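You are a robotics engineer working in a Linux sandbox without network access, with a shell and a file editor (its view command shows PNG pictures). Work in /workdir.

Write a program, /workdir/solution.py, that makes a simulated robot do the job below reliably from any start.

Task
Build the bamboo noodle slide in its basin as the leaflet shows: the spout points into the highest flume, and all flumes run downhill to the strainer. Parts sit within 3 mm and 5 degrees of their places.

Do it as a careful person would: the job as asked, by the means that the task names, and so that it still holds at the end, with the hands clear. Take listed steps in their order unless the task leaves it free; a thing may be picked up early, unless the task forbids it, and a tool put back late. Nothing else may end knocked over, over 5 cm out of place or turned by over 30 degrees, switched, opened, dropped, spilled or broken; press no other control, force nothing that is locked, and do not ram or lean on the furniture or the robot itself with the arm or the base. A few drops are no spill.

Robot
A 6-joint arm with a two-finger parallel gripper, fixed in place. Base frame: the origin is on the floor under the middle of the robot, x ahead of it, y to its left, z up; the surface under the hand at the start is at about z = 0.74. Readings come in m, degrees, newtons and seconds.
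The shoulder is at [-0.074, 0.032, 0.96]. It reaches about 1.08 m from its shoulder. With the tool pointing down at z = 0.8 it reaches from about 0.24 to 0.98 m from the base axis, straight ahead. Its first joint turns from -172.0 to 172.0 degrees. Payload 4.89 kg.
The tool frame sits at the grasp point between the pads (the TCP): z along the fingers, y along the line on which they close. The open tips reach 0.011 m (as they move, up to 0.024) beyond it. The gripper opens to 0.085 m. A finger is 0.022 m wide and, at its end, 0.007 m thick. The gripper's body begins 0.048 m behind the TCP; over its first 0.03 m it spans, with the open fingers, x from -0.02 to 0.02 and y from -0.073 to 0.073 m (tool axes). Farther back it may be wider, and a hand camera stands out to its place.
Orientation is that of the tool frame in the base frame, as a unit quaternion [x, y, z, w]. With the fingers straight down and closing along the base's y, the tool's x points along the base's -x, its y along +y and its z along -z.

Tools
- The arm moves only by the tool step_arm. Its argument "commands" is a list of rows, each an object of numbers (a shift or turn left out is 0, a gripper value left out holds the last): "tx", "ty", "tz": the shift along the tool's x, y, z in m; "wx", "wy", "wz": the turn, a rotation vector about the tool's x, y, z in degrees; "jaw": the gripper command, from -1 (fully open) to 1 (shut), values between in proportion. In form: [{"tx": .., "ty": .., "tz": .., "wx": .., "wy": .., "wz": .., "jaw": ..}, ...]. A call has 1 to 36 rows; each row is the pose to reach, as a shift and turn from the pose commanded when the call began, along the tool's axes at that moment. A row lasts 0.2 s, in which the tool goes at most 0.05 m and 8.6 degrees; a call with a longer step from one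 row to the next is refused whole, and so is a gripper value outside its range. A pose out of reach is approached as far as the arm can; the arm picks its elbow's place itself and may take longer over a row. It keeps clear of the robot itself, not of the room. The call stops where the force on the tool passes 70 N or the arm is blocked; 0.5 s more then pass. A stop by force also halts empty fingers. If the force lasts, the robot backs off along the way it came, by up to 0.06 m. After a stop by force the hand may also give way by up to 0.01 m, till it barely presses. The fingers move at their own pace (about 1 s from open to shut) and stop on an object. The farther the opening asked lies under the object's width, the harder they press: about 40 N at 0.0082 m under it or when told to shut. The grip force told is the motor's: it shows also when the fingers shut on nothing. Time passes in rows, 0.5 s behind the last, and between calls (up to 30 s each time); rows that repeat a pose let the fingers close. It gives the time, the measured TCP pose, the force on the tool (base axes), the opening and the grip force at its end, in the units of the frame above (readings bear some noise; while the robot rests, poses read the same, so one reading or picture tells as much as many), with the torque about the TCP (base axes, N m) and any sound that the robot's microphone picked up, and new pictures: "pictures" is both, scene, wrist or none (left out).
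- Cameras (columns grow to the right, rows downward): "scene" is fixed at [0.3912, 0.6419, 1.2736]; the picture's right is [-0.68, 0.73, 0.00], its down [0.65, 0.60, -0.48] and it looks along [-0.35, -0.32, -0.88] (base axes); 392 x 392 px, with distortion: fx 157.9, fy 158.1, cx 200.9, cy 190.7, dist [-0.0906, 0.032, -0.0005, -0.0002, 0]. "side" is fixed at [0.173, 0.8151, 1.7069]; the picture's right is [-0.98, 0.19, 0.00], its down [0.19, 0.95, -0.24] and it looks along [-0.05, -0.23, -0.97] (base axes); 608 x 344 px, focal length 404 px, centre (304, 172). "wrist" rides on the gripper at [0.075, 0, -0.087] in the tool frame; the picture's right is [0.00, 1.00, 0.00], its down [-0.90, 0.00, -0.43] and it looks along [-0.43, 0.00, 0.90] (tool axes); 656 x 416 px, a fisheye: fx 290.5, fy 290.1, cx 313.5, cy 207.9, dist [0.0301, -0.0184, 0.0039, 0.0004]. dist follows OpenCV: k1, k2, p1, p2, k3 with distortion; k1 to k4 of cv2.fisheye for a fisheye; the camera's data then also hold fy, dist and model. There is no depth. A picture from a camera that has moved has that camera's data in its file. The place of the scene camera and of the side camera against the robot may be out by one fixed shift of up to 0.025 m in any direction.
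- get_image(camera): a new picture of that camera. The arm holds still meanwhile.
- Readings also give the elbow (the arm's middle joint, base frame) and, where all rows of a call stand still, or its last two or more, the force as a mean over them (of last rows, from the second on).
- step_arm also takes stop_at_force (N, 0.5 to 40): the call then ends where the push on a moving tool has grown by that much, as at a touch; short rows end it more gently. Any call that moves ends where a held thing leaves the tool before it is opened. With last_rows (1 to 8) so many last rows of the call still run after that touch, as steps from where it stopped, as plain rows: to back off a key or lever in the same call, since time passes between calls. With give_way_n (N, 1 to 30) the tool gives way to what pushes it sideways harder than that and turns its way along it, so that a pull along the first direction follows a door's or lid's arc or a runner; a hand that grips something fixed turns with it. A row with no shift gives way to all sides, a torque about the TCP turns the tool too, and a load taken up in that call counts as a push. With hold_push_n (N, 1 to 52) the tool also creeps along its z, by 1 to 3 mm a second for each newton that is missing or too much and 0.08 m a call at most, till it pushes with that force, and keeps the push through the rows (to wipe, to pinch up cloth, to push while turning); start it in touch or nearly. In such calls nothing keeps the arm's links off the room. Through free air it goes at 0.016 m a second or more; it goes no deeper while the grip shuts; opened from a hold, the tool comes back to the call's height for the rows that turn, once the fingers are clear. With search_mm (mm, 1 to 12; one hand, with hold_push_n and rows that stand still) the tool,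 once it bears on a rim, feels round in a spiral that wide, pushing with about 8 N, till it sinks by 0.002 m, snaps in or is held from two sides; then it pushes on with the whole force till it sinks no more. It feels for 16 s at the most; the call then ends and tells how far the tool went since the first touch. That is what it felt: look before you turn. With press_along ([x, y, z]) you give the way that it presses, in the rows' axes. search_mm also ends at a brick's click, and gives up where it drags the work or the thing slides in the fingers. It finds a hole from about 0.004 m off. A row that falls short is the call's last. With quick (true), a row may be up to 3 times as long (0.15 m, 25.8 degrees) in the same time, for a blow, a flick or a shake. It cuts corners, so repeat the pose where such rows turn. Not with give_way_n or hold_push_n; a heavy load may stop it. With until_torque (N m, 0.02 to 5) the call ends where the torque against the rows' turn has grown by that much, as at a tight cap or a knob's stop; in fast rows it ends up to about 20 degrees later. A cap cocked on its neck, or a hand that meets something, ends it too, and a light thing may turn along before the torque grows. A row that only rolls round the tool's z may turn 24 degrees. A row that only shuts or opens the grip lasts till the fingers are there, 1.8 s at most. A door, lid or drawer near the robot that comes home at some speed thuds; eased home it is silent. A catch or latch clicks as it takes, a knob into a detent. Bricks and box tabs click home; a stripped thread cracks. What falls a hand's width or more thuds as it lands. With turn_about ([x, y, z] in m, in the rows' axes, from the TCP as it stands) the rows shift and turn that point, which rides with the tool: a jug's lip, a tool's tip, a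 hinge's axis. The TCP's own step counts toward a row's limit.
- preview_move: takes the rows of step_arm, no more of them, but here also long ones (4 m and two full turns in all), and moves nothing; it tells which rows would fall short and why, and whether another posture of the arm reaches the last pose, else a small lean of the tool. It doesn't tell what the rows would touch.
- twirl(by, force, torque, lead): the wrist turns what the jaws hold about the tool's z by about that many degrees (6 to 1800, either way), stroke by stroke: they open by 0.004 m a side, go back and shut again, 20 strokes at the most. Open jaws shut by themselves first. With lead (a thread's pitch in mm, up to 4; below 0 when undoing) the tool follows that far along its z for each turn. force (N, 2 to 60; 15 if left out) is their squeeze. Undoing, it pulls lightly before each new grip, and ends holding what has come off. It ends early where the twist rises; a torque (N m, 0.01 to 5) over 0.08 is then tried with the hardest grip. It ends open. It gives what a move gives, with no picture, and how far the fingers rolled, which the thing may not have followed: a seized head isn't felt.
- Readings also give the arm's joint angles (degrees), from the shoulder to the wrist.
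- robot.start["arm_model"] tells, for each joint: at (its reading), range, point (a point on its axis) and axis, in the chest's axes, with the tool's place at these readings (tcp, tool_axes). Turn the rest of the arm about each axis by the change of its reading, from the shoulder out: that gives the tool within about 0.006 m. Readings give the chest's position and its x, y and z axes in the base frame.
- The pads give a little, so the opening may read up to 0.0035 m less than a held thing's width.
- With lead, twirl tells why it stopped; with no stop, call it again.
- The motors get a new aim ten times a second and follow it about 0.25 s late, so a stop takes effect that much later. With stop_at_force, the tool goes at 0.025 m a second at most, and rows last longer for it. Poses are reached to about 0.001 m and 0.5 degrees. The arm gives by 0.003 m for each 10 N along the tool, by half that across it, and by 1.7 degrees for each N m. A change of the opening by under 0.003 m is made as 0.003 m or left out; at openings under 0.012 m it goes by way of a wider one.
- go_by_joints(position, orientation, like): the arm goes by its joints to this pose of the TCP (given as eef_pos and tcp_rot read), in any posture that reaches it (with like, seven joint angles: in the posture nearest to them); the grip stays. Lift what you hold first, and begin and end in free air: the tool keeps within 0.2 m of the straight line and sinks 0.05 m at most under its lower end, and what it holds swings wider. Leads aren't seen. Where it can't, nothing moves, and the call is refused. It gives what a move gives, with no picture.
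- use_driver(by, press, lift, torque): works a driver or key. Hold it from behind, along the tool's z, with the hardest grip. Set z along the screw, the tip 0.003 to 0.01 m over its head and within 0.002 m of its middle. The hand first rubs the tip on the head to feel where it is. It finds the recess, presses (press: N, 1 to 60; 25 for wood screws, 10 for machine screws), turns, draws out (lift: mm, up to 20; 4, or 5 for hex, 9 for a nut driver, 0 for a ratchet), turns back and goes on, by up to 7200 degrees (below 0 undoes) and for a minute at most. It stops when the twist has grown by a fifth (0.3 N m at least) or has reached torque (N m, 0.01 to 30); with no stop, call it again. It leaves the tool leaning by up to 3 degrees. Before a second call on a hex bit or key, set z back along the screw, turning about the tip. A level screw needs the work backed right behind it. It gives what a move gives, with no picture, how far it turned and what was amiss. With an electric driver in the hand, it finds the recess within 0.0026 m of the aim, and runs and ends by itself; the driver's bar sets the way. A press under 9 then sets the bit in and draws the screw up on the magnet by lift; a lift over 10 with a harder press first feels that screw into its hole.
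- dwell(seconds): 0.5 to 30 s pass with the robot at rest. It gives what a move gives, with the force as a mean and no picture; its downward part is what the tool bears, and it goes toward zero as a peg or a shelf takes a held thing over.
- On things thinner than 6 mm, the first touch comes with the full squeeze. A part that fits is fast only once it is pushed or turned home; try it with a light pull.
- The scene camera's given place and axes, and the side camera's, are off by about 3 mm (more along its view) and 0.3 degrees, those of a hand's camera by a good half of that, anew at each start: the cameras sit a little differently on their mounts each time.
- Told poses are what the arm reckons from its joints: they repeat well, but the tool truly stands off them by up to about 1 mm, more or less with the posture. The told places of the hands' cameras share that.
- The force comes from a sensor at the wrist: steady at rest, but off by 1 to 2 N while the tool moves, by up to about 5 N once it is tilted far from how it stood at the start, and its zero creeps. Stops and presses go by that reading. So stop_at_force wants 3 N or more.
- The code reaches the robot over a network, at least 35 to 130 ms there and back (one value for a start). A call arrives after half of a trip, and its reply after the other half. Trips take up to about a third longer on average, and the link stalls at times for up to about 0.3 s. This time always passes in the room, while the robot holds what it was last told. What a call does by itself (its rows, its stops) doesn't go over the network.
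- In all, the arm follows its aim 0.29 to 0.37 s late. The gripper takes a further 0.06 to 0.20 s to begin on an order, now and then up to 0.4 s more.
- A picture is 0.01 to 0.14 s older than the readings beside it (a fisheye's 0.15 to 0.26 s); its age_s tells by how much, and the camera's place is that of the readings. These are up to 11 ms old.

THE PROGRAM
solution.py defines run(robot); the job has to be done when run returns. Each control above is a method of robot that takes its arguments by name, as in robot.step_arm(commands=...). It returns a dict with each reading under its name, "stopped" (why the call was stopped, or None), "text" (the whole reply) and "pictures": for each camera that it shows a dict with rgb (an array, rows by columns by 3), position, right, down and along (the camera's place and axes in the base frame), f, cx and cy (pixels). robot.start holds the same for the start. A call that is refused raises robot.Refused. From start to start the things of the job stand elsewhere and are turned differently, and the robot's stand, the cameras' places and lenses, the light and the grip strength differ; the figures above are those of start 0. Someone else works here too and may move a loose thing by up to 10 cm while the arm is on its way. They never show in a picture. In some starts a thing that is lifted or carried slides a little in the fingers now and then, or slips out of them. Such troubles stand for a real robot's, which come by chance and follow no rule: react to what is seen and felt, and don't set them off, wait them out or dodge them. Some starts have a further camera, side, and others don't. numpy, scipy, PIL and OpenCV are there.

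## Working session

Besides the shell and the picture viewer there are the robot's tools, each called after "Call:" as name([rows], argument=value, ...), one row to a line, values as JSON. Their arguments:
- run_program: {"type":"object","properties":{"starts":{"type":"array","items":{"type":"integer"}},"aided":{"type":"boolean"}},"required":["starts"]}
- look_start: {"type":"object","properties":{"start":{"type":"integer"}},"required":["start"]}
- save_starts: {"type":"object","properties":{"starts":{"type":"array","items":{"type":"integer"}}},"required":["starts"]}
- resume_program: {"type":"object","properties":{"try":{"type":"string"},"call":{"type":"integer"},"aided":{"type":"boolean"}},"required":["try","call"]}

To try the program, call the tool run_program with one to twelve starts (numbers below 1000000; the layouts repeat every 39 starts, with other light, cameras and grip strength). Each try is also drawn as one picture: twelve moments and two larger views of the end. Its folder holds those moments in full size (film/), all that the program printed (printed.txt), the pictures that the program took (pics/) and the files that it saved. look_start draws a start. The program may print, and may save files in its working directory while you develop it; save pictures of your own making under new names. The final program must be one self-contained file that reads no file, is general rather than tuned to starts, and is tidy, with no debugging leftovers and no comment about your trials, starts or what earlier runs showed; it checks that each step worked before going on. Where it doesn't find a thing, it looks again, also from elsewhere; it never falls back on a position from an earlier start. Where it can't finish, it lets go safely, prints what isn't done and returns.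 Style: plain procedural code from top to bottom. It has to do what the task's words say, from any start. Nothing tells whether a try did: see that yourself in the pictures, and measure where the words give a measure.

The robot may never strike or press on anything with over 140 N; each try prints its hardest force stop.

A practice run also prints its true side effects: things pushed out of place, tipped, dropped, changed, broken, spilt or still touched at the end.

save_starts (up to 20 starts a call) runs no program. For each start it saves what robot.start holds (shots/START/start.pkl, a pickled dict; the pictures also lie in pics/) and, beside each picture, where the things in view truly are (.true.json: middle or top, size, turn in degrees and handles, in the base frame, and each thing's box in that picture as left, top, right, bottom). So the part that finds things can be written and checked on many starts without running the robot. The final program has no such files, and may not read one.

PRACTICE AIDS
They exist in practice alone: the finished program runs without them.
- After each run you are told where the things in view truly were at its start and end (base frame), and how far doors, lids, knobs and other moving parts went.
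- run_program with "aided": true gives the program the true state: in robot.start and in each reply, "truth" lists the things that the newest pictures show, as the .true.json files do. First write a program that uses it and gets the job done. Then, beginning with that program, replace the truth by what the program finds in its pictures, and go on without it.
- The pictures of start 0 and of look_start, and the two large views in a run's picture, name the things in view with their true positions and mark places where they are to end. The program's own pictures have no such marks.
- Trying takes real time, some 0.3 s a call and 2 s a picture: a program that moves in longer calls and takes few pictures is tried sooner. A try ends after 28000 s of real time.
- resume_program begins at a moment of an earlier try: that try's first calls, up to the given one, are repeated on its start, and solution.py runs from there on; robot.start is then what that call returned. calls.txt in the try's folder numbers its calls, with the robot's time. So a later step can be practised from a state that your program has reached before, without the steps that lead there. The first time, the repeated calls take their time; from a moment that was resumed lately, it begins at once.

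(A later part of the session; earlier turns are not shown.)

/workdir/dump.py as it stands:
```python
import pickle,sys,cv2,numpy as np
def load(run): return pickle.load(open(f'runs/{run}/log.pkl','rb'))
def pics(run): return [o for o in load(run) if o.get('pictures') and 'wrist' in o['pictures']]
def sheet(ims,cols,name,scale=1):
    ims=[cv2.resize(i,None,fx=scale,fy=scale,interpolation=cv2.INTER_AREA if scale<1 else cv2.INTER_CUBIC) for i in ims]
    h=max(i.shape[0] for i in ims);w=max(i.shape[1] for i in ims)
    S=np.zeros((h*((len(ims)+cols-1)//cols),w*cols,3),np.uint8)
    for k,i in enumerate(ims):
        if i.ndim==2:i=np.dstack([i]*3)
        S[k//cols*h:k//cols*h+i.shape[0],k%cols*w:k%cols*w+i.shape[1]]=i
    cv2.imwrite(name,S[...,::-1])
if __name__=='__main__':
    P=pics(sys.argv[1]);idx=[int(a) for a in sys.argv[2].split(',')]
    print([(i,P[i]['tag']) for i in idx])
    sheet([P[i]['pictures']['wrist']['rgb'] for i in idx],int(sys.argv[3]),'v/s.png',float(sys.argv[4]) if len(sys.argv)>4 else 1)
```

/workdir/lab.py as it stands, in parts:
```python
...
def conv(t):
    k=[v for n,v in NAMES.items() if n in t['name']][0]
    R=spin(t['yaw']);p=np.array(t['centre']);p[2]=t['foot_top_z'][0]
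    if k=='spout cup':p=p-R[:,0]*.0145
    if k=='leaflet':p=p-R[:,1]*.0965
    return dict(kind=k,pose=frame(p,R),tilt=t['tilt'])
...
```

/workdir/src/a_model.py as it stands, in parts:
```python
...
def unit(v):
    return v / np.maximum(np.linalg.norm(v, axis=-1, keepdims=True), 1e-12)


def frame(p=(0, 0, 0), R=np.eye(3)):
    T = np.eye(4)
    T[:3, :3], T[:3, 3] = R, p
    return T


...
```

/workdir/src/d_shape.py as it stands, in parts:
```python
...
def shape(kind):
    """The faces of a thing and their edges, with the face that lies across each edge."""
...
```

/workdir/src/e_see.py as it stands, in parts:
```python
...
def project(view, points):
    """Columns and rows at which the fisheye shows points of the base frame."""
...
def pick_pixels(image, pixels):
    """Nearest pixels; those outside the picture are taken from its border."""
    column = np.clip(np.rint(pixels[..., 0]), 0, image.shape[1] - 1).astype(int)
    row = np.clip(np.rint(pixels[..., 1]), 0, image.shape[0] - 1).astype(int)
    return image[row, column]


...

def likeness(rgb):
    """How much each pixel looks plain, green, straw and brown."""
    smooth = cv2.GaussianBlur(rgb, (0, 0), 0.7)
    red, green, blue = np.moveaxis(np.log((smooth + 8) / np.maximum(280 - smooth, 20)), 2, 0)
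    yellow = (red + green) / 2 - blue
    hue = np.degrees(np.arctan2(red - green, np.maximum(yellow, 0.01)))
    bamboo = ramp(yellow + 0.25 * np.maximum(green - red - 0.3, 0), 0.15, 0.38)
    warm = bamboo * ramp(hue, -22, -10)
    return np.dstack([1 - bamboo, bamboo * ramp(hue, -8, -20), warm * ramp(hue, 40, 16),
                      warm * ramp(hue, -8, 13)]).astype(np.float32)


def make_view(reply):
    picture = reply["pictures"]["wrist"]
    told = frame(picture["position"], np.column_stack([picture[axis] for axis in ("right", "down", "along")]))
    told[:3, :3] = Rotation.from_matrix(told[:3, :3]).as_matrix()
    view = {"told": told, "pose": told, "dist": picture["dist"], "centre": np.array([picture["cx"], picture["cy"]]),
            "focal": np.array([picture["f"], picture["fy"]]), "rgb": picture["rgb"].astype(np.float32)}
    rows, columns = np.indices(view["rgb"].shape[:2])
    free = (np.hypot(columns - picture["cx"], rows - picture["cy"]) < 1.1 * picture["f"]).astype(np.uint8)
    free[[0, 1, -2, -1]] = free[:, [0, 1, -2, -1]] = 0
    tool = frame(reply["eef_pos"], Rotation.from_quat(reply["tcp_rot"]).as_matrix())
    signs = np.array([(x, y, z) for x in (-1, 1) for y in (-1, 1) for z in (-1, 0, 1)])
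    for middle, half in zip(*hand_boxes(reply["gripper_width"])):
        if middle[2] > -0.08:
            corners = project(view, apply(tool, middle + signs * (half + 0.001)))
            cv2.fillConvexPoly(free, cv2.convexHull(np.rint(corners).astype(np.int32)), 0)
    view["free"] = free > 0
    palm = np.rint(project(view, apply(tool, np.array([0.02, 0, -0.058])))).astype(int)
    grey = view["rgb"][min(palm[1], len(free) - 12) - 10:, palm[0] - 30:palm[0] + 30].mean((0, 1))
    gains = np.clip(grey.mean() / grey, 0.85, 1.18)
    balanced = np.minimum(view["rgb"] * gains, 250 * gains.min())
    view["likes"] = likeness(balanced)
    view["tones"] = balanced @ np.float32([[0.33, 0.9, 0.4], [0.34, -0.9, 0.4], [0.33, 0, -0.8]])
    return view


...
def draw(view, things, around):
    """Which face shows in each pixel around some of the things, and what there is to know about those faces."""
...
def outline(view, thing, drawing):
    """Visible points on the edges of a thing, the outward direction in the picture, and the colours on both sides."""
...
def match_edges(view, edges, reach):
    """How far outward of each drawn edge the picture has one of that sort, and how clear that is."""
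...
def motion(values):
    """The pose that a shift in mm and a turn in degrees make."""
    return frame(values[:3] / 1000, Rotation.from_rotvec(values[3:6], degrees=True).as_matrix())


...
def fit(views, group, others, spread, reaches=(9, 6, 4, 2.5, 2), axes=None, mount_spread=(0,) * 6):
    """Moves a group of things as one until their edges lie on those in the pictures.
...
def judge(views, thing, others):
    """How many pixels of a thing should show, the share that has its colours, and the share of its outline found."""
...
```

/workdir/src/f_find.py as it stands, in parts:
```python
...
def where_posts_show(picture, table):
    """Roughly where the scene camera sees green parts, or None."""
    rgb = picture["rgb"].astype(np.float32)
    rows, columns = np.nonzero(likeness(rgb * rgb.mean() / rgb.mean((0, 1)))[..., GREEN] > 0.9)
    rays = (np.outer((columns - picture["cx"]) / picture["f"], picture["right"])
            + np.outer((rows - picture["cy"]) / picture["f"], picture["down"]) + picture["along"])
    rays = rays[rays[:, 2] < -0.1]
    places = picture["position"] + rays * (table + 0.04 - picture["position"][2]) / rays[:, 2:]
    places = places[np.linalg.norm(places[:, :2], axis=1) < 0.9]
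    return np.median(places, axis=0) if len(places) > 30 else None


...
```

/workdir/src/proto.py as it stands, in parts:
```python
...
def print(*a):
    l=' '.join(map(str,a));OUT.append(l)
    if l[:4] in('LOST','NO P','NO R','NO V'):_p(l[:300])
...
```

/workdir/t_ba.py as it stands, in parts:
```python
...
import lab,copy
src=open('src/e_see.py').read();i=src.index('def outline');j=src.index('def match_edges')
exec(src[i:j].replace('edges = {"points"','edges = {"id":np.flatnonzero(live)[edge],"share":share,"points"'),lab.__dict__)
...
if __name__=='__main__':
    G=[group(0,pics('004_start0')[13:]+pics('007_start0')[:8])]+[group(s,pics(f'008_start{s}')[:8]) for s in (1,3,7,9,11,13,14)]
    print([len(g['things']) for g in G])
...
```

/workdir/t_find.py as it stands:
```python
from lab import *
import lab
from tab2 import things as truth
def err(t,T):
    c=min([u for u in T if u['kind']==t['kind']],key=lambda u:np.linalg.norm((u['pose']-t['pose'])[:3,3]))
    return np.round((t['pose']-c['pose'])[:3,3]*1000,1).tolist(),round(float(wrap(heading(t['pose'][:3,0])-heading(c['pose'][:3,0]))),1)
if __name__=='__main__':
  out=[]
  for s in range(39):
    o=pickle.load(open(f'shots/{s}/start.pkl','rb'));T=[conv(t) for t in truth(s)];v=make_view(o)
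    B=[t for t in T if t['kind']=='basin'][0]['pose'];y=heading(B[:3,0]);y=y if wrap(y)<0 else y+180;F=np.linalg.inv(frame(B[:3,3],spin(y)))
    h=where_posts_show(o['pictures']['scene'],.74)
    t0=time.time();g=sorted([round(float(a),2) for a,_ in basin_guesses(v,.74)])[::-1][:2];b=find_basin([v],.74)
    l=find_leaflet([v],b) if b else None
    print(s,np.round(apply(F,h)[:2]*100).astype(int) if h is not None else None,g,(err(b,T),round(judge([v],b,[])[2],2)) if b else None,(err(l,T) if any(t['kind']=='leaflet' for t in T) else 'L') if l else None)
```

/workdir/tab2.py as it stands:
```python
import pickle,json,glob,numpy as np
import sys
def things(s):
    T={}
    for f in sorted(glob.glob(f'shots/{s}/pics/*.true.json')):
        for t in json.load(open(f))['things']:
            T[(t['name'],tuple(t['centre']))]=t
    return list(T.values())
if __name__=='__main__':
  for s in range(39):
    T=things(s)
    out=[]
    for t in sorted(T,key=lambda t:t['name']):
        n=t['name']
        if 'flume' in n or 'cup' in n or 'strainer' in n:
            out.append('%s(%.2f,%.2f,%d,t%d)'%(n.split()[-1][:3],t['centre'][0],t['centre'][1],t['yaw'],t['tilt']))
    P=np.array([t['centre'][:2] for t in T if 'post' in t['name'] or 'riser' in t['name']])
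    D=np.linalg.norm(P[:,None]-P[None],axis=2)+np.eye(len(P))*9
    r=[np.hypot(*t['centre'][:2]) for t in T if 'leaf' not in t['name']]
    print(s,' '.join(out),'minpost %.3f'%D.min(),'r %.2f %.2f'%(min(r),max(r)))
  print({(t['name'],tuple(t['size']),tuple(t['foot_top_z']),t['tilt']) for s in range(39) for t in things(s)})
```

View /workdir/v/s.png

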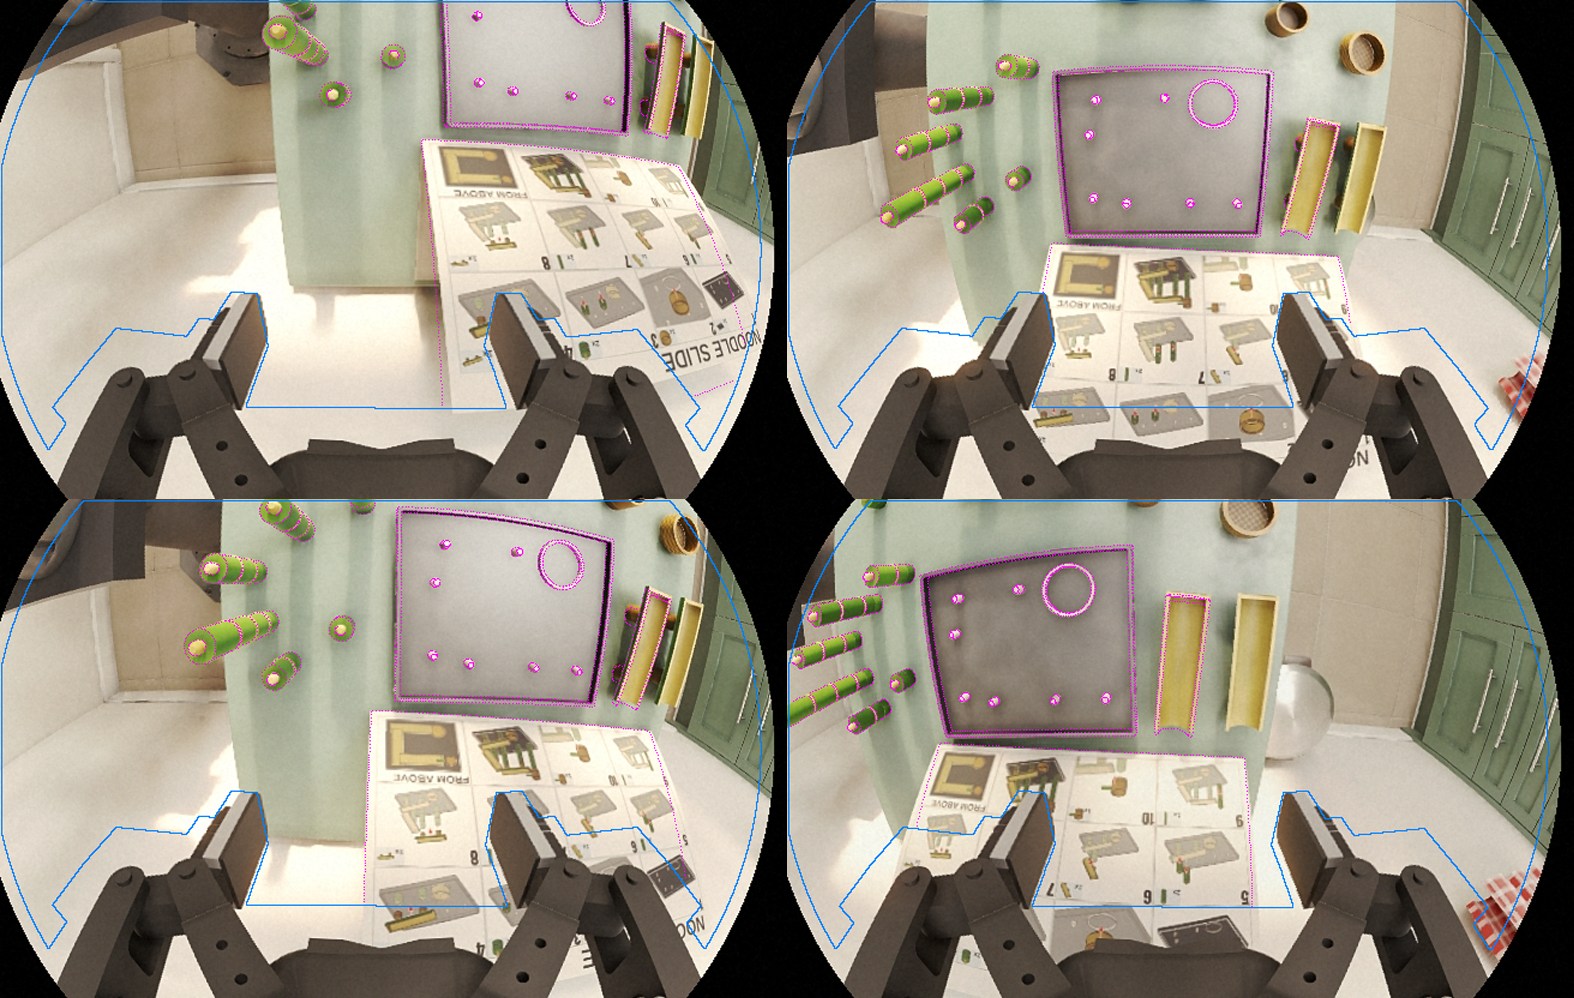

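```bash
cd /workdir; python - <<'E'
s=open('src/e_see.py').read()
i=s.index("    palm = np.rint");j=s.index('    view["likes"] = likeness')
s=s[:i]+'''    balanced = without_cast(picture["rgb"], view["free"])
'''+s[j:]
s=s.replace('''def likeness(rgb):''','''def without_cast(rgb, where):
    """Evens out red and blue so that the cooler, plain areas of a picture look about grey."""
    red, _, blue = rgb[where & (rgb.min(2) > 40) & (rgb.max(2) < 248)].T.astype(float)
    cast = np.quantile(np.log(red / blue), 0.3) + 0.05 if len(red) else 0
    gains = np.exp(np.clip(cast, -0.25, 0.25) * np.array([-0.5, 0, 0.5]))
    return np.minimum(rgb * gains, 250 * gains.min()).astype(np.float32)


def likeness(rgb):''')
s=s.replace('''"focal": np.array([picture["f"], picture["fy"]]), "rgb": picture["rgb"].astype(np.float32)}
    rows, columns = np.indices(view["rgb"].shape[:2])''','''"focal": np.array([picture["f"], picture["fy"]])}
    rows, columns = np.indices(picture["rgb"].shape[:2])''')
s=s.replace('''    view["free"] = free > 0
''','''    view["free"] = free > 0
    view["rgb"] = picture["rgb"]  # DEBUG
''')
open('src/e_see.py','w').write(s)
s=open('src/f_find.py').read()
s=s.replace('''    rgb = picture["rgb"].astype(np.float32)
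    rows, columns = np.nonzero(likeness(rgb * rgb.mean() / rgb.mean((0, 1)))[..., GREEN] > 0.9)''','''    rows, columns = np.nonzero(likeness(without_cast(picture["rgb"], True))[..., GREEN] > 0.9)''')
open('src/f_find.py','w').write(s)
E
python - <<'E'
from lab import *
ims=[]
for r,i in(('008_start4',2),('008_start4',11),('008_start11',1),('008_start11',17),('008_start14',1),('008_start14',17),('008_start3',3),('007_start0',38)):
    v=make_view(pics(r)[i]);L=v['likes']
    m=(L[...,1:2]*[0,255,0]+L[...,2:3]*[0,0,255]+L[...,3:4]*[255,0,0]).clip(0,255)*(.4+.6*v['free'][...,None])+30*v['free'][...,None]
    ims+=[v['rgb'].astype(np.uint8),m.clip(0,255).astype(np.uint8)]
sheet(ims,4,'v/s.png',.62)
E
```

```text
(no output)
```

View /workdir/v/s.png

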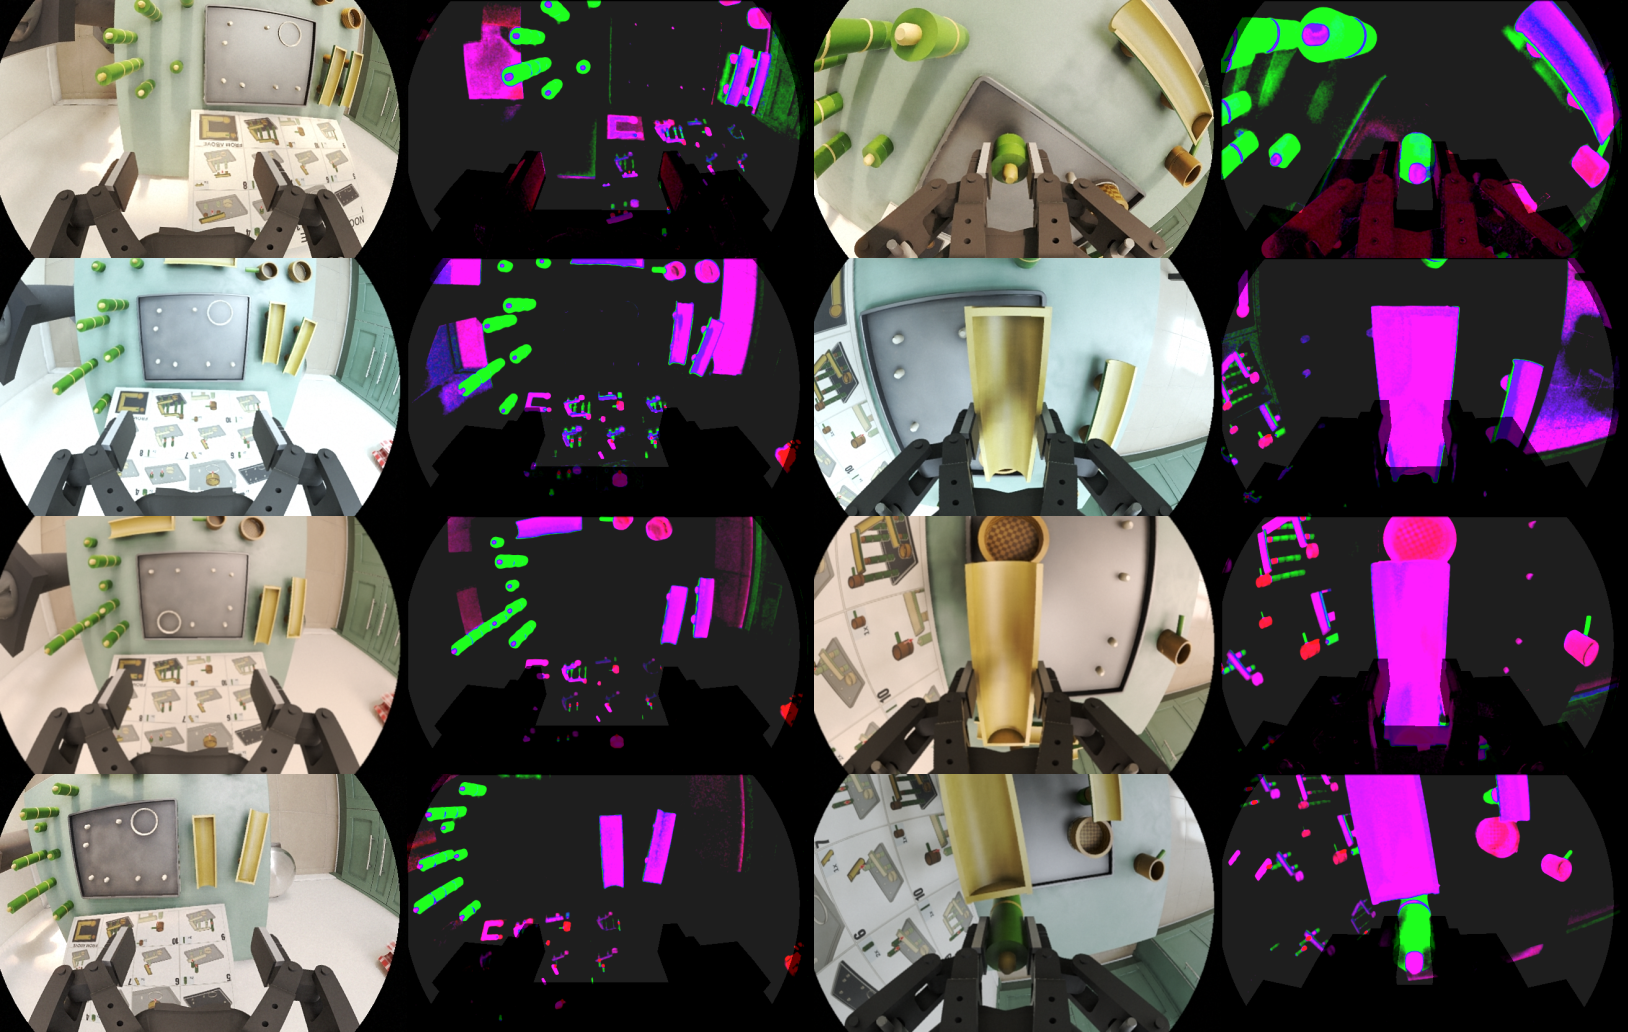

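```bash
cd /workdir; sed -n '16,50p' runs/008_start14/dbg.txt | cut -c1-200; python - <<'E'
from dump import *
L=load('008_start14');print([o['text'] for o in L if o['tag']=='press'][1])
E
```

```text
 12 36.7 insert [0.5331, 0.2636, 0.786] F [-0.9, 0.4, -0.9] w 0.0548 38.2 ["stopped in row 11: the force on the tool changed by as much as was asked; the commanded pose now lies on the row's line, as 
   d [0.1 1.1 4.9]
 13 38.6 press [0.533, 0.2648, 0.7837] F [-5.4, 5.0, 19.3] w 0.0544 37.6 
   d [-0.   2.3  2.6]
 14 40.5 release [0.5329, 0.2648, 0.7836] F [-0.8, 0.1, -0.6] w 0.0662 0.1 
 15 42.2 after strainer [0.5329, 0.2628, 0.8352] F [-0.6, 0.6, -0.1] w 0.0662 0.1 
   MOVED strainer [0.533 0.262 0.748] [ 1.   2.5 -2. ] tilt 6
STEP 1 short post [0.0124 0.0081] 0
 16 46.6 pre short post [0.2499, 0.2892, 0.8307] F [-0.2, 0.0, 0.2] w 0.0425 0.0 
   MOVED strainer [0.534 0.265 0.746] [0. 0. 0.] tilt 6
 17 48.5 down [0.2501, 0.2888, 0.7707] F [0.4, 0.0, -0.3] w 0.0425 0.0 
 18 50.0 grip [0.2501, 0.2888, 0.7707] F [0.6, 0.2, 0.3] w 0.0259 40.0 
 19 51.3 lift [0.2499, 0.2886, 0.7855] F [0.2, -0.1, -0.8] w 0.0259 39.8 
 20 56.0 carry short post [0.5657, 0.3426, 0.9183] F [-0.1, 0.8, -0.5] w 0.0259 39.4 
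 21 59.3 carry short post [0.6381, 0.3548, 0.798] F [-0.3, 0.5, -0.6] w 0.0259 39.8 
   INHAND [-0.1  0.4  0.3] tilt 0
   MOVED strainer [0.534 0.265 0.746] [0. 0. 0.] tilt 6
 22 62.5 insert [0.6373, 0.3554, 0.7784] F [-0.7, 1.3, -0.4] w 0.0259 39.6 ["stopped in row 12: the force on the tool changed by as much as was asked; the commanded pose now lies on the row's line, as
   d [-0.8  0.2  0.1]
 23 64.4 press [0.6375, 0.3553, 0.7778] F [-8.9, -2.4, 19.3] w 0.0259 39.7 
   d [-0.6  0.1 -0.5]
 24 66.3 release [0.6375, 0.3553, 0.7779] F [-0.3, 0.1, -0.5] w 0.0355 0.0 
 25 68.2 after short post [0.6379, 0.3547, 0.829] F [0.0, 0.9, -0.6] w 0.0355 0.1 
   MOVED strainer [0.534 0.265 0.746] [0. 0. 2.] tilt 0
STEP 2 short post [0.0088 0.0067] 12
 26 71.8 pre short post [0.352, 0.2325, 0.8296] F [-0.1, 0.1, -1.8] w 0.0414 0.0 
 27 73.7 down [0.3527, 0.2325, 0.7696] F [-1.1, 0.3, -1.0] w 0.0414 0.0 
 28 75.8 grip [0.3527, 0.2325, 0.7696] F [-0.8, 0.6, -1.0] w 0.0255 39.8 
 29 77.1 lift [0.3524, 0.2324, 0.7843] F [-0.6, 0.3, -1.9] w 0.0255 39.6 
 30 81.8 carry short post [0.5797, 0.2988, 0.7979] F [-0.5, 0.1, -1.4] w 0.0255 39.4 
   INHAND [1.3 0.4 0.3] tilt 0
 31 84.0 insert [0.5793, 0.2995, 0.7876] F [-0.9, 0.8, -1.1] w 0.0255 39.6 ["stopped in row 8: the force on the tool changed by as much as was asked; the commanded pose now lies on the row's line, as 
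   d [-0.9  1.1  9.4]
 32 85.9 press [0.5796, 0.2993, 0.7772] F [-11.3, 0.9, 24.1] w 0.0255 40.2 
   d [-0.6  0.9 -1. ]
time_s: 64.4
eef_pos: [0.6375, 0.3553, 0.7778]
tcp_rot: [0.095, 0.995, -0.003, 0.0]
ft_force: [-8.9, -2.4, 19.3]
mean force: [-8.1, -1.51, 17.13]
ft_torque: [-0.04, 0.05, -0.02]
gripper_width: 0.0259
grip_force: 39.7
joint angles: [20.3, 40.5, 0.0, 91.7, 132.0, 90.3, 31.2]
elbow: [0.3159, 0.102, 1.2832]
joints allow a turn about the tool's z of: [140.0, -200.0]
chest position: [-0.0005, -0.0003, 0.9602]
chest axes: [[1.0, 0.0, 0.0006], [0.0, 1.0, 0.0003], [-0.0006, -0.0003, 1.0]]
```

```bash
cd /workdir; grep -h -E "INHAND" runs/008_start14/dbg.txt | tr '\n' ';'; echo; tail -12 runs/008_start3/dbg.txt | cut -c1-260; head -c 600 runs/008_start14/calls.txt; ls runs/008_start14
```

```text
   INHAND [ 0.3  0.2 -1.4] tilt 0;   INHAND [-0.1  0.4  0.3] tilt 0;   INHAND [1.3 0.4 0.3] tilt 0;   INHAND [-1.2 -0.6 -7.9] tilt 4;   INHAND [0.2 0.7 1. ] tilt 0;   INHAND [-0.   0.7 -0.6] tilt 0;   INHAND [-0.7  1.  -1.3] tilt 1;   INHAND [-0.2  0.3 -2.2] tilt 0;   INHAND [-0.8 -0.3  0.9] tilt 1;   INHAND [  1.7   1.7 -10.7] tilt 7;   INHAND [0.9 1.2 0. ] tilt 0;   INHAND [ 0.7  1.1 -1.9] tilt 2;
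 51 125.2 carry medium post [0.4913, 0.3579, 0.8421] F [-3.2, -1.2, 12.2] w 0.0256 41.6 
   MOVED short post [0.465 0.415 0.744] [0. 0. 0.] tilt 64
   MOVED flume [0.542 0.388 0.738] [0. 0. 0.] tilt 78
   INHAND [ 0.6 -0.8  0.2] tilt 0
 52 127.4 lost [0.4916, 0.358, 0.842] F [-2.6, -0.9, 11.6] w 0.0256 41.8 
   MOVED short post [0.465 0.415 0.744] [0. 0. 0.] tilt 64
   MOVED flume [0.542 0.388 0.738] [1. 0. 0.] tilt 78
 53 129.5 lost [0.4912, 0.3579, 0.9375] F [0.3, 0.0, -0.1] w 0.0853 0.1 
   MOVED short post [0.465 0.415 0.744] [0. 0. 0.] tilt 64
   MOVED flume [0.543 0.388 0.738] [0. 0. 0.] tilt 78
   MOVED medium post [0.492 0.357 0.772] [-124.  -36.  -34.] tilt 90
LOST 4 medium post [{'name': 'medium bamboo post', 'centre': [0.384, 0.444, 0.78], 'size': [0.026, 0.026, 0.081], 'yaw': -42.0, 'tilt': 0, 'foot_top_z': [0.74, 0.821]}, {'name': 'medium bamboo post', 'centre': [0.368, 0.321, 0.753], 'size': [0.026, 0.026, 0.08
1 3.3 s step_arm
2 5.6 s step_arm
3 8.7 s step_arm
4 12.6 s step_arm
5 16.5 s step_arm
6 21.2 s step_arm
7 24.1 s step_arm
8 26.0 s step_arm
9 28.1 s step_arm
10 29.4 s step_arm
11 33.9 s step_arm
12 36.7 s step_arm
13 38.6 s step_arm
14 40.5 s step_arm
15 42.2 s step_arm
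16 46.6 s step_arm
17 48.5 s step_arm
18 50.0 s step_arm
19 51.3 s step_arm
20 56.0 s step_arm
21 59.3 s step_arm
22 62.5 s step_arm
23 64.4 s step_arm
24 66.3 s step_arm
25 68.2 s step_arm
26 71.8 s step_arm
27 73.7 s step_arm
28 75.8 s step_arm
29 77.1 s step_arm
30 81.8 s step_arm
31 84.0 s step_arm
32 85.9 s step_arm
33 8calls.txt
dbg.txt
film
film.png
log.pkl
pics
printed.txt
solution.py
```

```bash
cd /workdir; python - <<'E'
from dump import *
for r in('008_start14','007_start0'):
  L=load(r)
  for i,o in enumerate(L):
    if o['tag']=='insert':
        z=[np.array(L[i+k]['eef_pos']) for k in range(-1,4)]
        print(L[i+3]['tag'][6:12],*[np.round((a-z[2])*1000,1) for a in (z[0],z[1],z[3],z[4])],'F',L[i+1]['ft_force'],L[i+2]['ft_force'],L[i+3]['stopped'])
print(L[i]['text'].split('\n')[-1][:600]);print([l for l in L[i]['text'].split('\n') if 'stopped' in l],L[i]['stopped'])
E
```

```text
strain [-0.3 -2.8 17.8] [ 0.1 -1.2  2.3] [-0.1  0.  -0.1] [-0.1 -2.  51.5] F [-5.4, 5.0, 19.3] [-0.8, 0.1, -0.6] None
short  [ 0.6 -0.5 20.2] [-0.2  0.1  0.6] [0.  0.  0.1] [ 0.4 -0.6 51.2] F [-8.9, -2.4, 19.3] [-0.3, 0.1, -0.5] None
short  [ 0.1 -0.5 20.7] [-0.3  0.2 10.4] [-0.1  0.1  0. ] [ 0.5 -1.3 51.4] F [-11.3, 0.9, 24.1] [-0.3, 0.0, -0.8] None
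flume [-0.1 -0.2 18.2] [ 0.4 -0.2 13.8] [0. 0. 0.] [ 0.3 -0.2 51.8] F [-4.9, -1.0, 18.3] [-0.8, 0.9, 0.2] None
medium [ 0.8 -1.2 20.9] [ 0.5 -0.3  0.2] [ 0.1 -0.2  0. ] [ 0.9 -1.  50.8] F [-6.2, 1.1, 20.3] [0.2, 0.8, 0.9] None
medium [-0.3 -0.2 20.2] [-0.4  0.   0.1] [-0.1  0.   0. ] [ 0.2  0.  51.1] F [-4.5, -2.7, 20.2] [0.2, 0.6, -0.7] None
flume [-0.7  0.  20.7] [-0.8 -0.2  0.6] [-0.1  0.   0. ] [-0.6  0.2 50.5] F [-0.5, -1.5, 19.6] [0.1, 1.0, -0.6] None
tall p [-0.9  0.2 17.8] [-0.3 -0.3  0. ] [0. 0. 0.] [-1.1 -0.1 50.9] F [-3.1, -0.7, 19.8] [0.0, 0.9, -0.3] None
tall p [-1.3 -0.6 21. ] [-0.9  0.2 -0.1] [0.  0.1 0. ] [-0.8  0.1 51.5] F [-1.3, -1.2, 18.4] [-0.6, 0.7, -0.4] None
flume [-0.4 -0.7  8.4] [-0.8 -0.7  6. ] [-0.1  0.   0. ] [-1.2 -1.4 51.8] F [1.1, -0.3, 19.2] [0.5, -0.1, -0.3] None
riser [-1.1 -0.3 20.3] [-0.4 -0.2  0.1] [0.1 0.  0. ] [-1.1  0.  52. ] F [-1.9, -0.7, 19.3] [-0.4, 1.0, -0.3] None
spout  [-1.4 -0.4 19.7] [-0.1  0.2  0.7] [-0.1  0.   0.1] [-1.  -0.3 51. ] F [-1.4, 0.4, 20.6] [-0.3, 1.1, -0.3] None
strain [-0.6  0.8 18.2] [-0.2  0.5  5.9] [ 0.  -0.1  0. ] [ 0.   1.4 55.8] F [1.3, -6.5, 11.3] [-0.1, 0.3, 0.8] None
short  [-1.   0.  15.9] [-0.1 -0.1  0.4] [-0.1 -0.1 -0.1] [-1.3 -0.6 52.6] F [2.3, -3.5, 18.5] [-0.5, 0.3, 1.1] None
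short  [-0.6  0.7 14.7] [ 0.  -0.1  0.1] [ 0.  -0.1  0. ] [-0.2  0.5 52.6] F [1.2, -6.0, 19.4] [0.8, 0.5, 1.2] None
flume [-1.  -0.4 16.5] [-0.1 -0.2  0.5] [0. 0. 0.] [-0.9  0.2 51.6] F [0.2, -2.5, 19.9] [0.0, 0.0, 0.6] None
medium [-1.2 -0.9 15.2] [-0.2 -0.3  0.2] [0.1 0.1 0. ] [-1.4 -0.1 54. ] F [-0.9, -2.2, 18.9] [0.5, -0.8, 1.0] None
medium [ 0.3 -0.6 16.2] [ 0.1 -0.2  0.1] [0.1 0.  0. ] [ 0.1 -0.3 52.2] F [-1.8, -0.7, 19.4] [-0.4, 0.3, 0.4] None
flume [-0.2 -0.6 16.9] [ 0.  -0.1  0.2] [0. 0. 0.] [ 0.3  0.3 52.6] F [-0.5, -0.7, 19.4] [0.1, 0.3, 0.6] None
tall p [-0.4 -0.8 15.2] [-0.2 -0.3  0.1] [0. 0. 0.] [-0.4 -0.6 52.7] F [-1.5, 1.4, 18.4] [0.4, 0.5, 1.4] None
tall p [ 0.2 -0.1 13.8] [-0.2 -0.2  0. ] [ 0.  -0.1 -0.1] [ 0.  -0.2 50.9] F [-2.6, -4.1, 20.7] [0.1, -0.2, 1.1] None
flume [-0.7 -0.4 16.5] [-0.6 -0.1  0.5] [0. 0. 0.] [-0.4 -0.5 51.8] F [-0.5, -2.4, 19.3] [-0.2, -0.1, 0.5] None
riser [-0.3 -0.2 16.1] [-0.5 -0.5  0.1] [0. 0. 0.] [-0.2  0.1 50.7] F [-1.2, -2.6, 21.0] [-0.1, 0.3, 0.7] None
spout  [-0.1 -0.8 17.4] [ 0.1 -0.9  1.5] [ 0.5  0.5 -0.3] [-0.2 -0.1 50.2] F [-1.2, -1.4, 20.7] [-0.2, 0.0, 0.7] None
chest axes: [[1.0, 0.0, 0.0], [0.0, 1.0, 0.0], [0.0, 0.0, 1.0]]
[] None
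```

```bash
cd /workdir; sed -i 's/0.25 \* np.maximum(green - red - 0.3, 0), 0.15, 0.38)/0.25 * np.maximum(green - red - 0.35, 0), 0.18, 0.42)/' src/e_see.py
cat > t_hand.py <<'E'
from t_find import *
BA={g['s']:g for g in pickle.load(open('v/ba.pkl','rb'))[0]}
def tool(o): return frame(o['eef_pos'],Rotation.from_quat(o['tcp_rot']).as_matrix())
def mv(T): return np.round(np.r_[T[:3,3]*1000,Rotation.from_matrix(T[:3,:3]).as_rotvec(degrees=True)],1)
for s in map(int,sys.argv[1:]):
    L=load('007_start0' if s==0 else f'008_start{s}');M=motion(BA[s]['mount']*[1e3,1e3,1e3,1,1,1])
    def V(o):
        v=make_view(o);v['pose']=v['told']@M;return v
    for i,o in enumerate(L):
        if o['tag']!='grip':continue
        pre=[p for p in L[:i] if p.get('pictures')][-1];hov=[p for p in L[i:] if p.get('pictures')][0];kind=pre['tag'][4:]
        if not hov['tag'].startswith('carry'):continue
        T=[conv(t) for t in pre['truth']];part=min([t for t in T if t['kind']==kind],key=lambda t:np.linalg.norm(t['pose'][:2,3]-tool(o)[:2,3]))
        if part['tilt']>1: continue
        oth=[t for t in T if t is not part and t['tilt']<2];p0=part['pose'].copy();v=V(pre)
        fit([v],[part],oth,(5,5,0,0,0,5),(5,3,2));j0=judge([v],part,oth)
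        ih=np.linalg.inv(tool(L[i-1]))@part['pose']
        T=[conv(t) for t in hov['truth']];H=tool(hov);part['pose']=H@ih
        tr=min([t for t in T if t['kind']==kind],key=lambda t:np.linalg.norm((t['pose']-part['pose'])[:3,3]));oth=[t for t in T if t is not tr and t['tilt']<2]
        y=H[:3,1];z=part['pose'][:3,2];z=unit(z-y*(z@y));A=frame(H[:3,3],np.c_[np.cross(y,z),y,z]);before=part['pose'].copy();v=V(hov)
        _,sd=fit([v],[part],oth,(3,1,3,.5,4,{'flume':.5,'spout cup':8}.get(kind,0)),(12,8,5,3,2),A);j=judge([v],part,oth)
        d=np.linalg.inv(A)@part['pose']@np.linalg.inv(before)@A
        b=[t for t in oth if t['kind']=='basin']
        bs=''
        if b:
            b=b[0];b['pose']=[t for t in BA[s]['things'] if t['kind']=='basin'][0]['pose'].copy();b0=b['pose'].copy()
            _,sb=fit([v],[b],[t for t in oth if t is not b]+[part],(2,2,0,0,0,.7),(4,2.5,2));bs=(mv(np.linalg.inv(b0)@b['pose'])[[0,1,5]].tolist(),np.round(sb[[0,1,5]],2).tolist(),round(float(judge([v],b,[t for t in oth if t is not b]+[part])[2]),2))
        print(s,kind[:6],'pre %.2f %.2f'%j0[1:],'slide',mv(d),'foot',np.round(A[:3,:3].T@(part['pose']-before)[:3,3]*1000,1),'sd',np.round(sd[[0,2,4]],1),'%.2f %.2f'%j[1:],bs)
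E
python t_hand.py 0 14 7
```

```text
0 strain pre 0.98 0.97 slide [-0.2 -0.3  0.9  0.1 -0.4 -0. ] foot [ 0.1 -0.3  0.9] sd [0.1 0.2 0.2] 0.99 0.96 ([-0.5, -0.7, 0.1], [0.04, 0.08, 0.03], 0.78)
0 short  pre 0.91 0.90 slide [-1.  -0.   1.3  0.  -0.3  0. ] foot [-0.9  0.   1.3] sd [0.6 0.8 0.6] 0.88 0.84 ([0.8, -0.5, 0.1], [0.06, 0.09, 0.05], 0.81)
0 short  pre 0.65 0.65 slide [-1.4 -0.4  1.9  0.  -0.   0. ] foot [-1.4 -0.4  1.9] sd [0.5 1.2 0.7] 0.79 0.73 ([-0.5, -0.3, 0.1], [0.07, 0.07, 0.06], 0.82)
0 flume pre 0.98 0.92 slide [ 0.2 -1.8  0.1 -0.  -0.3 -0.1] foot [ 0.4 -1.8  0.1] sd [0.3 0.3 0.4] 0.98 0.86 ([-0.2, -0.4, 0.2], [0.08, 0.19, 0.07], 0.84)
0 medium pre 0.93 0.89 slide [-1.  -0.1  2.7  0.  -0.2 -0. ] foot [-0.9 -0.1  2.7] sd [0.2 0.6 0.4] 0.90 0.84 ([1.0, -0.0, 0.2], [0.31, 0.19, 0.14], 0.59)
0 medium pre 0.96 0.94 slide [-0.9 -0.8  0.9  0.2 -0.1  0. ] foot [-0.8 -0.6  0.9] sd [0.4 0.5 0.3] 0.96 0.89 ([0.2, -0.6, 0.0], [0.15, 0.06, 0.07], 0.75)
0 flume pre 0.98 0.95 slide [ 1.3  0.2  0.2 -0.  -0.4 -0.2] foot [1.6 0.2 0.2] sd [0.  0.3 0.3] 0.94 0.77 ([0.3, 0.7, 0.1], [0.07, 0.14, 0.05], 0.62)
0 tall p pre 0.93 0.84 slide [ 0.8 -0.9  0.2 -0.3 -0.   0. ] foot [ 0.8 -1.5  0.2] sd [0.5 0.5 0.3] 0.86 0.83 ([-0.1, -0.1, 0.3], [0.08, 0.16, 0.09], 0.74)
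0 tall p pre 0.93 0.94 slide [-0.6  0.1  0.6  0.  -0.1 -0. ] foot [-0.4  0.2  0.6] sd [0.5 0.7 0.2] 0.82 0.87 ([-0.3, 0.7, -0.0], [0.1, 0.13, 0.09], 0.51)
0 flume pre 0.98 0.95 slide [ 0.8 -0.5  0.8 -0.  -0.2  0. ] foot [ 1.  -0.5  0.8] sd [0.  0.3 0.3] 0.98 0.76 ([0.2, -0.3, 0.0], [0.2, 0.09, 0.09], 0.81)
0 riser pre 0.92 0.88 slide [-0.2  1.9  0.2 -0.   0.1 -0. ] foot [-0.4  1.9  0.2] sd [0.6 0.8 0.4] 0.77 0.85 ([0.1, 2.8, -0.0], [0.4, 0.15, 0.17], 0.62)
0 spout  pre 0.92 0.97 slide [ 0.6 -0.3 -0.2  0.1 -0.1 -0.1] foot [ 0.6 -0.2 -0.2] sd [0.2 0.3 0.2] 0.92 0.84 ([3.3, 0.3, 0.1], [0.17, 0.19, 0.11], 0.75)
14 strain pre 0.98 0.99 slide [ 0.3  1.4 -0.6  0.   0.2  0. ] foot [ 0.2  1.4 -0.6] sd [0.2 0.2 0.2] 0.99 0.89 ([0.4, -0.3, -0.1], [0.06, 0.06, 0.05], 0.7)
14 short  pre 0.94 0.97 slide [-0.7 -0.1  1.9 -0.   0.  -0. ] foot [-0.7 -0.2  1.9] sd [0.6 0.9 0.6] 0.89 0.73 ([0.1, -0.2, 0.1], [0.06, 0.06, 0.04], 0.31)
14 short  pre 0.96 0.98 slide [-0.4  1.7  2.1  0.   0.1 -0. ] foot [-0.5  1.7  2.1] sd [0.5 1.  0.7] 0.81 0.76 ([0.5, -0.3, 0.1], [0.09, 0.09, 0.06], 0.5)
14 flume pre 0.97 0.91 slide [-0.6  0.5 -1.2 -0.   3.9  0.3] foot [-4.   0.5 -1. ] sd [0.2 0.3 0.4] 0.97 0.86 ([0.5, -0.5, -0.0], [0.26, 0.25, 0.08], 0.35)
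14 medium pre 0.67 0.67 slide [-0.3 -1.   2.3  0.1 -0.2  0. ] foot [-0.1 -1.   2.3] sd [0.6 1.2 1.1] 0.65 0.49 ([0.0, -1.1, 0.3], [0.12, 0.12, 0.06], 0.74)
14 medium pre 0.94 0.96 slide [-1.   0.4  1.6 -0.2  0.1 -0. ] foot [-1.1  0.2  1.6] sd [0.4 0.9 0.3] 0.84 0.75 ([0.2, -0.4, -0.0], [0.15, 0.13, 0.07], 0.82)
14 flume pre 0.97 0.95 slide [ 0.8  1.4 -0.4  0.  -0.  -0.2] foot [ 0.8  1.4 -0.4] sd [0.2 0.3 0.4] 0.96 0.85 ([-0.0, -0.9, -0.0], [0.13, 0.12, 0.07], 0.8)
14 tall p pre 0.94 0.93 slide [-1.9  2.3 -1.7  0.  -0.4 -0. ] foot [-1.2  2.3 -1.7] sd [0.5 0.8 0.3] 0.80 0.83 ([-0.2, -0.5, -0.0], [0.14, 0.13, 0.07], 0.8)
14 tall p pre 0.82 0.83 slide [-0.8  0.9  1.4 -0.4 -0.   0. ] foot [-0.8  0.2  1.4] sd [0.5 0.7 0.2] 0.86 0.89 ([-0.2, -0.6, -0.2], [0.09, 0.1, 0.06], 0.87)
14 flume pre 0.98 0.98 slide [-1.   0.  -0.9  0.2 -6.5  2.4] foot [ 4.  -0.4 -2.4] sd [0.3 0.5 0.5] 0.92 0.97 ([0.6, 0.1, 0.1], [0.21, 0.17, 0.12], 0.84)
14 riser pre 0.92 0.89 slide [-0.4  1.   0.6 -0.3  0.2  0. ] foot [-0.8  0.   0.6] sd [0.5 0.6 0.2] 0.86 0.85 ([2.8, -1.1, 0.0], [0.16, 0.18, 0.11], 0.81)
14 spout  pre 0.91 0.96 slide [ 0.5 -0.7 -0.4  0.  -2.3  0.9] foot [ 2.2 -0.7 -0.4] sd [0.2 0.2 0.2] 0.95 0.92 ([0.2, -1.4, -0.0], [0.27, 0.25, 0.15], 0.61)
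7 strain pre 0.95 0.98 slide [-0.3  0.8 -0.3 -0.1 -0.2  0. ] foot [-0.1  0.8 -0.3] sd [0.1 0.2 0.2] 0.99 0.90 ([-0.6, -0.6, 0.1], [0.04, 0.09, 0.03], 0.73)
7 short  pre 0.57 0.67 slide [-1.1  0.2  1.9  0.  -0.3 -0. ] foot [-1.   0.2  1.9] sd [0.5 0.7 0.5] 0.91 0.86 ([1.0, -0.7, 0.0], [0.06, 0.09, 0.05], 0.76)
7 short  pre 0.54 0.63 slide [-0.5  0.4  1.3  0.  -0.2  0. ] foot [-0.4  0.4  1.3] sd [0.8 1.  0.7] 0.79 0.79 ([-0.2, -0.7, -0.0], [0.07, 0.11, 0.06], 0.77)
7 flume pre 0.98 0.92 slide [ 0.3 -0.8  0.3 -0.2 -0.5  0. ] foot [ 0.7 -0.9  0.3] sd [0.  0.4 0.4] 0.97 0.75 ([0.2, -1.0, 0.0], [0.12, 0.07, 0.06], 0.82)
7 medium pre 0.94 0.93 slide [-1.3  0.2  2.  -0.  -0.5 -0. ] foot [-0.8  0.2  2. ] sd [0.4 0.6 0.5] 0.92 0.86 ([-0.5, -0.5, -0.0], [0.06, 0.13, 0.05], 0.78)
7 medium pre 0.92 0.88 slide [-0.9  1.2  1.1 -0.3 -0.2  0. ] foot [-0.7  0.9  1.1] sd [0.5 0.7 0.3] 0.85 0.93 ([0.3, -0.3, -0.2], [0.15, 0.06, 0.06], 0.48)
7 flume pre 0.98 0.95 slide [ 0.1  1.7 -0.   0.1 -0.1 -0. ] foot [ 0.2  1.8 -0. ] sd [0.2 0.4 0.4] 0.99 0.99 ([-0.6, -0.3, 0.0], [0.09, 0.13, 0.06], 0.73)
7 tall p pre 0.85 0.86 slide [-0.4  0.5  0.3 -0.  -0.1  0. ] foot [-0.1  0.4  0.3] sd [0.7 0.9 0.9] 0.69 0.60 ([0.9, -0.1, -0.1], [0.23, 0.08, 0.08], 0.83)
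7 tall p pre 0.89 0.81 slide [-0.4 -2.5  1.6  0.5 -0.1  0. ] foot [-0.2 -1.6  1.7] sd [0.3 0.7 0.2] 0.84 0.80 ([0.0, 0.3, 0.2], [0.11, 0.3, 0.11], 0.42)
7 flume pre 0.98 0.92 slide [-0.7 -0.9  1.5  0.1 -1.5  0.2] foot [ 0.6 -0.8  1.5] sd [0.  0.4 0.4] 0.98 0.75 ([-0.1, -0.4, -0.1], [0.18, 0.08, 0.08], 0.51)
7 riser pre 0.94 0.87 slide [-0.8  1.1  0.5 -0.4 -0.2  0. ] foot [-0.4 -0.1  0.5] sd [0.6 0.7 0.4] 0.81 0.91 ([-0.1, 0.8, 0.1], [0.39, 0.15, 0.17], 0.38)
7 spout  pre 0.91 0.95 slide [-0.5  1.7  0.2  0.1 -0.6 -5.1] foot [-0.2  1.7  0.2] sd [0.2 0.2 0.2] 0.97 0.95 ([-0.1, -0.4, -0.1], [0.33, 0.13, 0.15], 0.44)
```

```bash
cd /workdir; cat > t_bias.py <<'E'
from t_find import *
BA={g['s']:g for g in pickle.load(open('v/ba.pkl','rb'))[0]}
for s,g in BA.items():
    O=(pics('004_start0')[13:]+pics('007_start0')[:8]) if s==0 else pics(f'008_start{s}')[:8];M=motion(g['mount']*[1e3,1e3,1e3,1,1,1]);R=[]
    for o in O:
        v=make_view(o);v['pose']=v['told']@M;dr=draw(v,g['things'],g['things'])
        for t in g['things']:
            if t['kind']=='leaflet':continue
            e=outline(v,t,dr)
            if len(e['out'])<5:continue
            d,c=match_edges(v,e,2);li=pick_pixels(v['tones'][...,0],e['pixels']-2*e['out']);lo=pick_pixels(v['tones'][...,0],e['pixels']+2*e['out'])
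            sc=290/1000/np.linalg.norm(e['places']-v['pose'][:3,3],axis=1)
            side=np.abs(np.sum(unit(project(v,e['places']+[0,0,.001])-e['pixels'])*e['out'],1))<.2
            R.append(np.c_[d,c,np.log((lo+5)/(li+5)),sc,np.full(len(d),(BY_SIZE+['basin']).index(t['kind'])),e['inner'],e['outer'],side])
    R=np.vstack(R);R=R[(R[:,1]>.4)&(np.abs(R[:,0])<1.3)];out=[]
    for name,m in(('post sides',(R[:,4]>=3)&(R[:,4]<7)&(R[:,5]==GREEN)&(R[:,6]%5==0)&(R[:,7]>0)),('flume',(R[:,4]==0)&(R[:,5]==STRAW)&(R[:,6]==0)),('cup',(R[:,4]>=1)&(R[:,4]<=2)&(R[:,6]==0))):
        X=np.c_[np.ones(m.sum()),R[m,2],R[m,3]];b=np.linalg.lstsq(X,R[m,0],rcond=None)[0];out.append((name,np.round(b,2).tolist()))
    print(s,out)
E
python t_bias.py
```

```text
0 [('post sides', [-0.44, 0.05, 0.33]), ('flume', [0.13, -0.35, -0.19]), ('cup', [-0.14, -0.13, 0.07])]
1 [('post sides', [-0.35, 0.07, 0.14]), ('flume', [0.51, -0.54, -0.72]), ('cup', [0.22, -0.24, -0.22])]
3 [('post sides', [-0.04, -0.2, 0.06]), ('flume', [0.14, -0.32, -0.26]), ('cup', [-0.06, 0.13, 0.02])]
7 [('post sides', [-0.13, -0.17, 0.22]), ('flume', [0.25, -0.33, -0.41]), ('cup', [0.1, 0.02, -0.19])]
9 [('post sides', [-0.17, -0.03, 0.02]), ('flume', [0.17, -0.29, -0.11]), ('cup', [-0.07, 0.01, -0.05])]
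11 [('post sides', [-0.24, -0.11, 0.26]), ('flume', [0.72, -0.23, -0.58]), ('cup', [0.22, -0.06, -0.22])]
13 [('post sides', [-0.08, -0.16, 0.1]), ('flume', [0.27, -0.49, -0.49]), ('cup', [0.02, -0.13, -0.06])]
14 [('post sides', [-0.2, -0.14, 0.06]), ('flume', [0.33, -0.42, -0.36]), ('cup', [0.09, -0.12, -0.14])]
```

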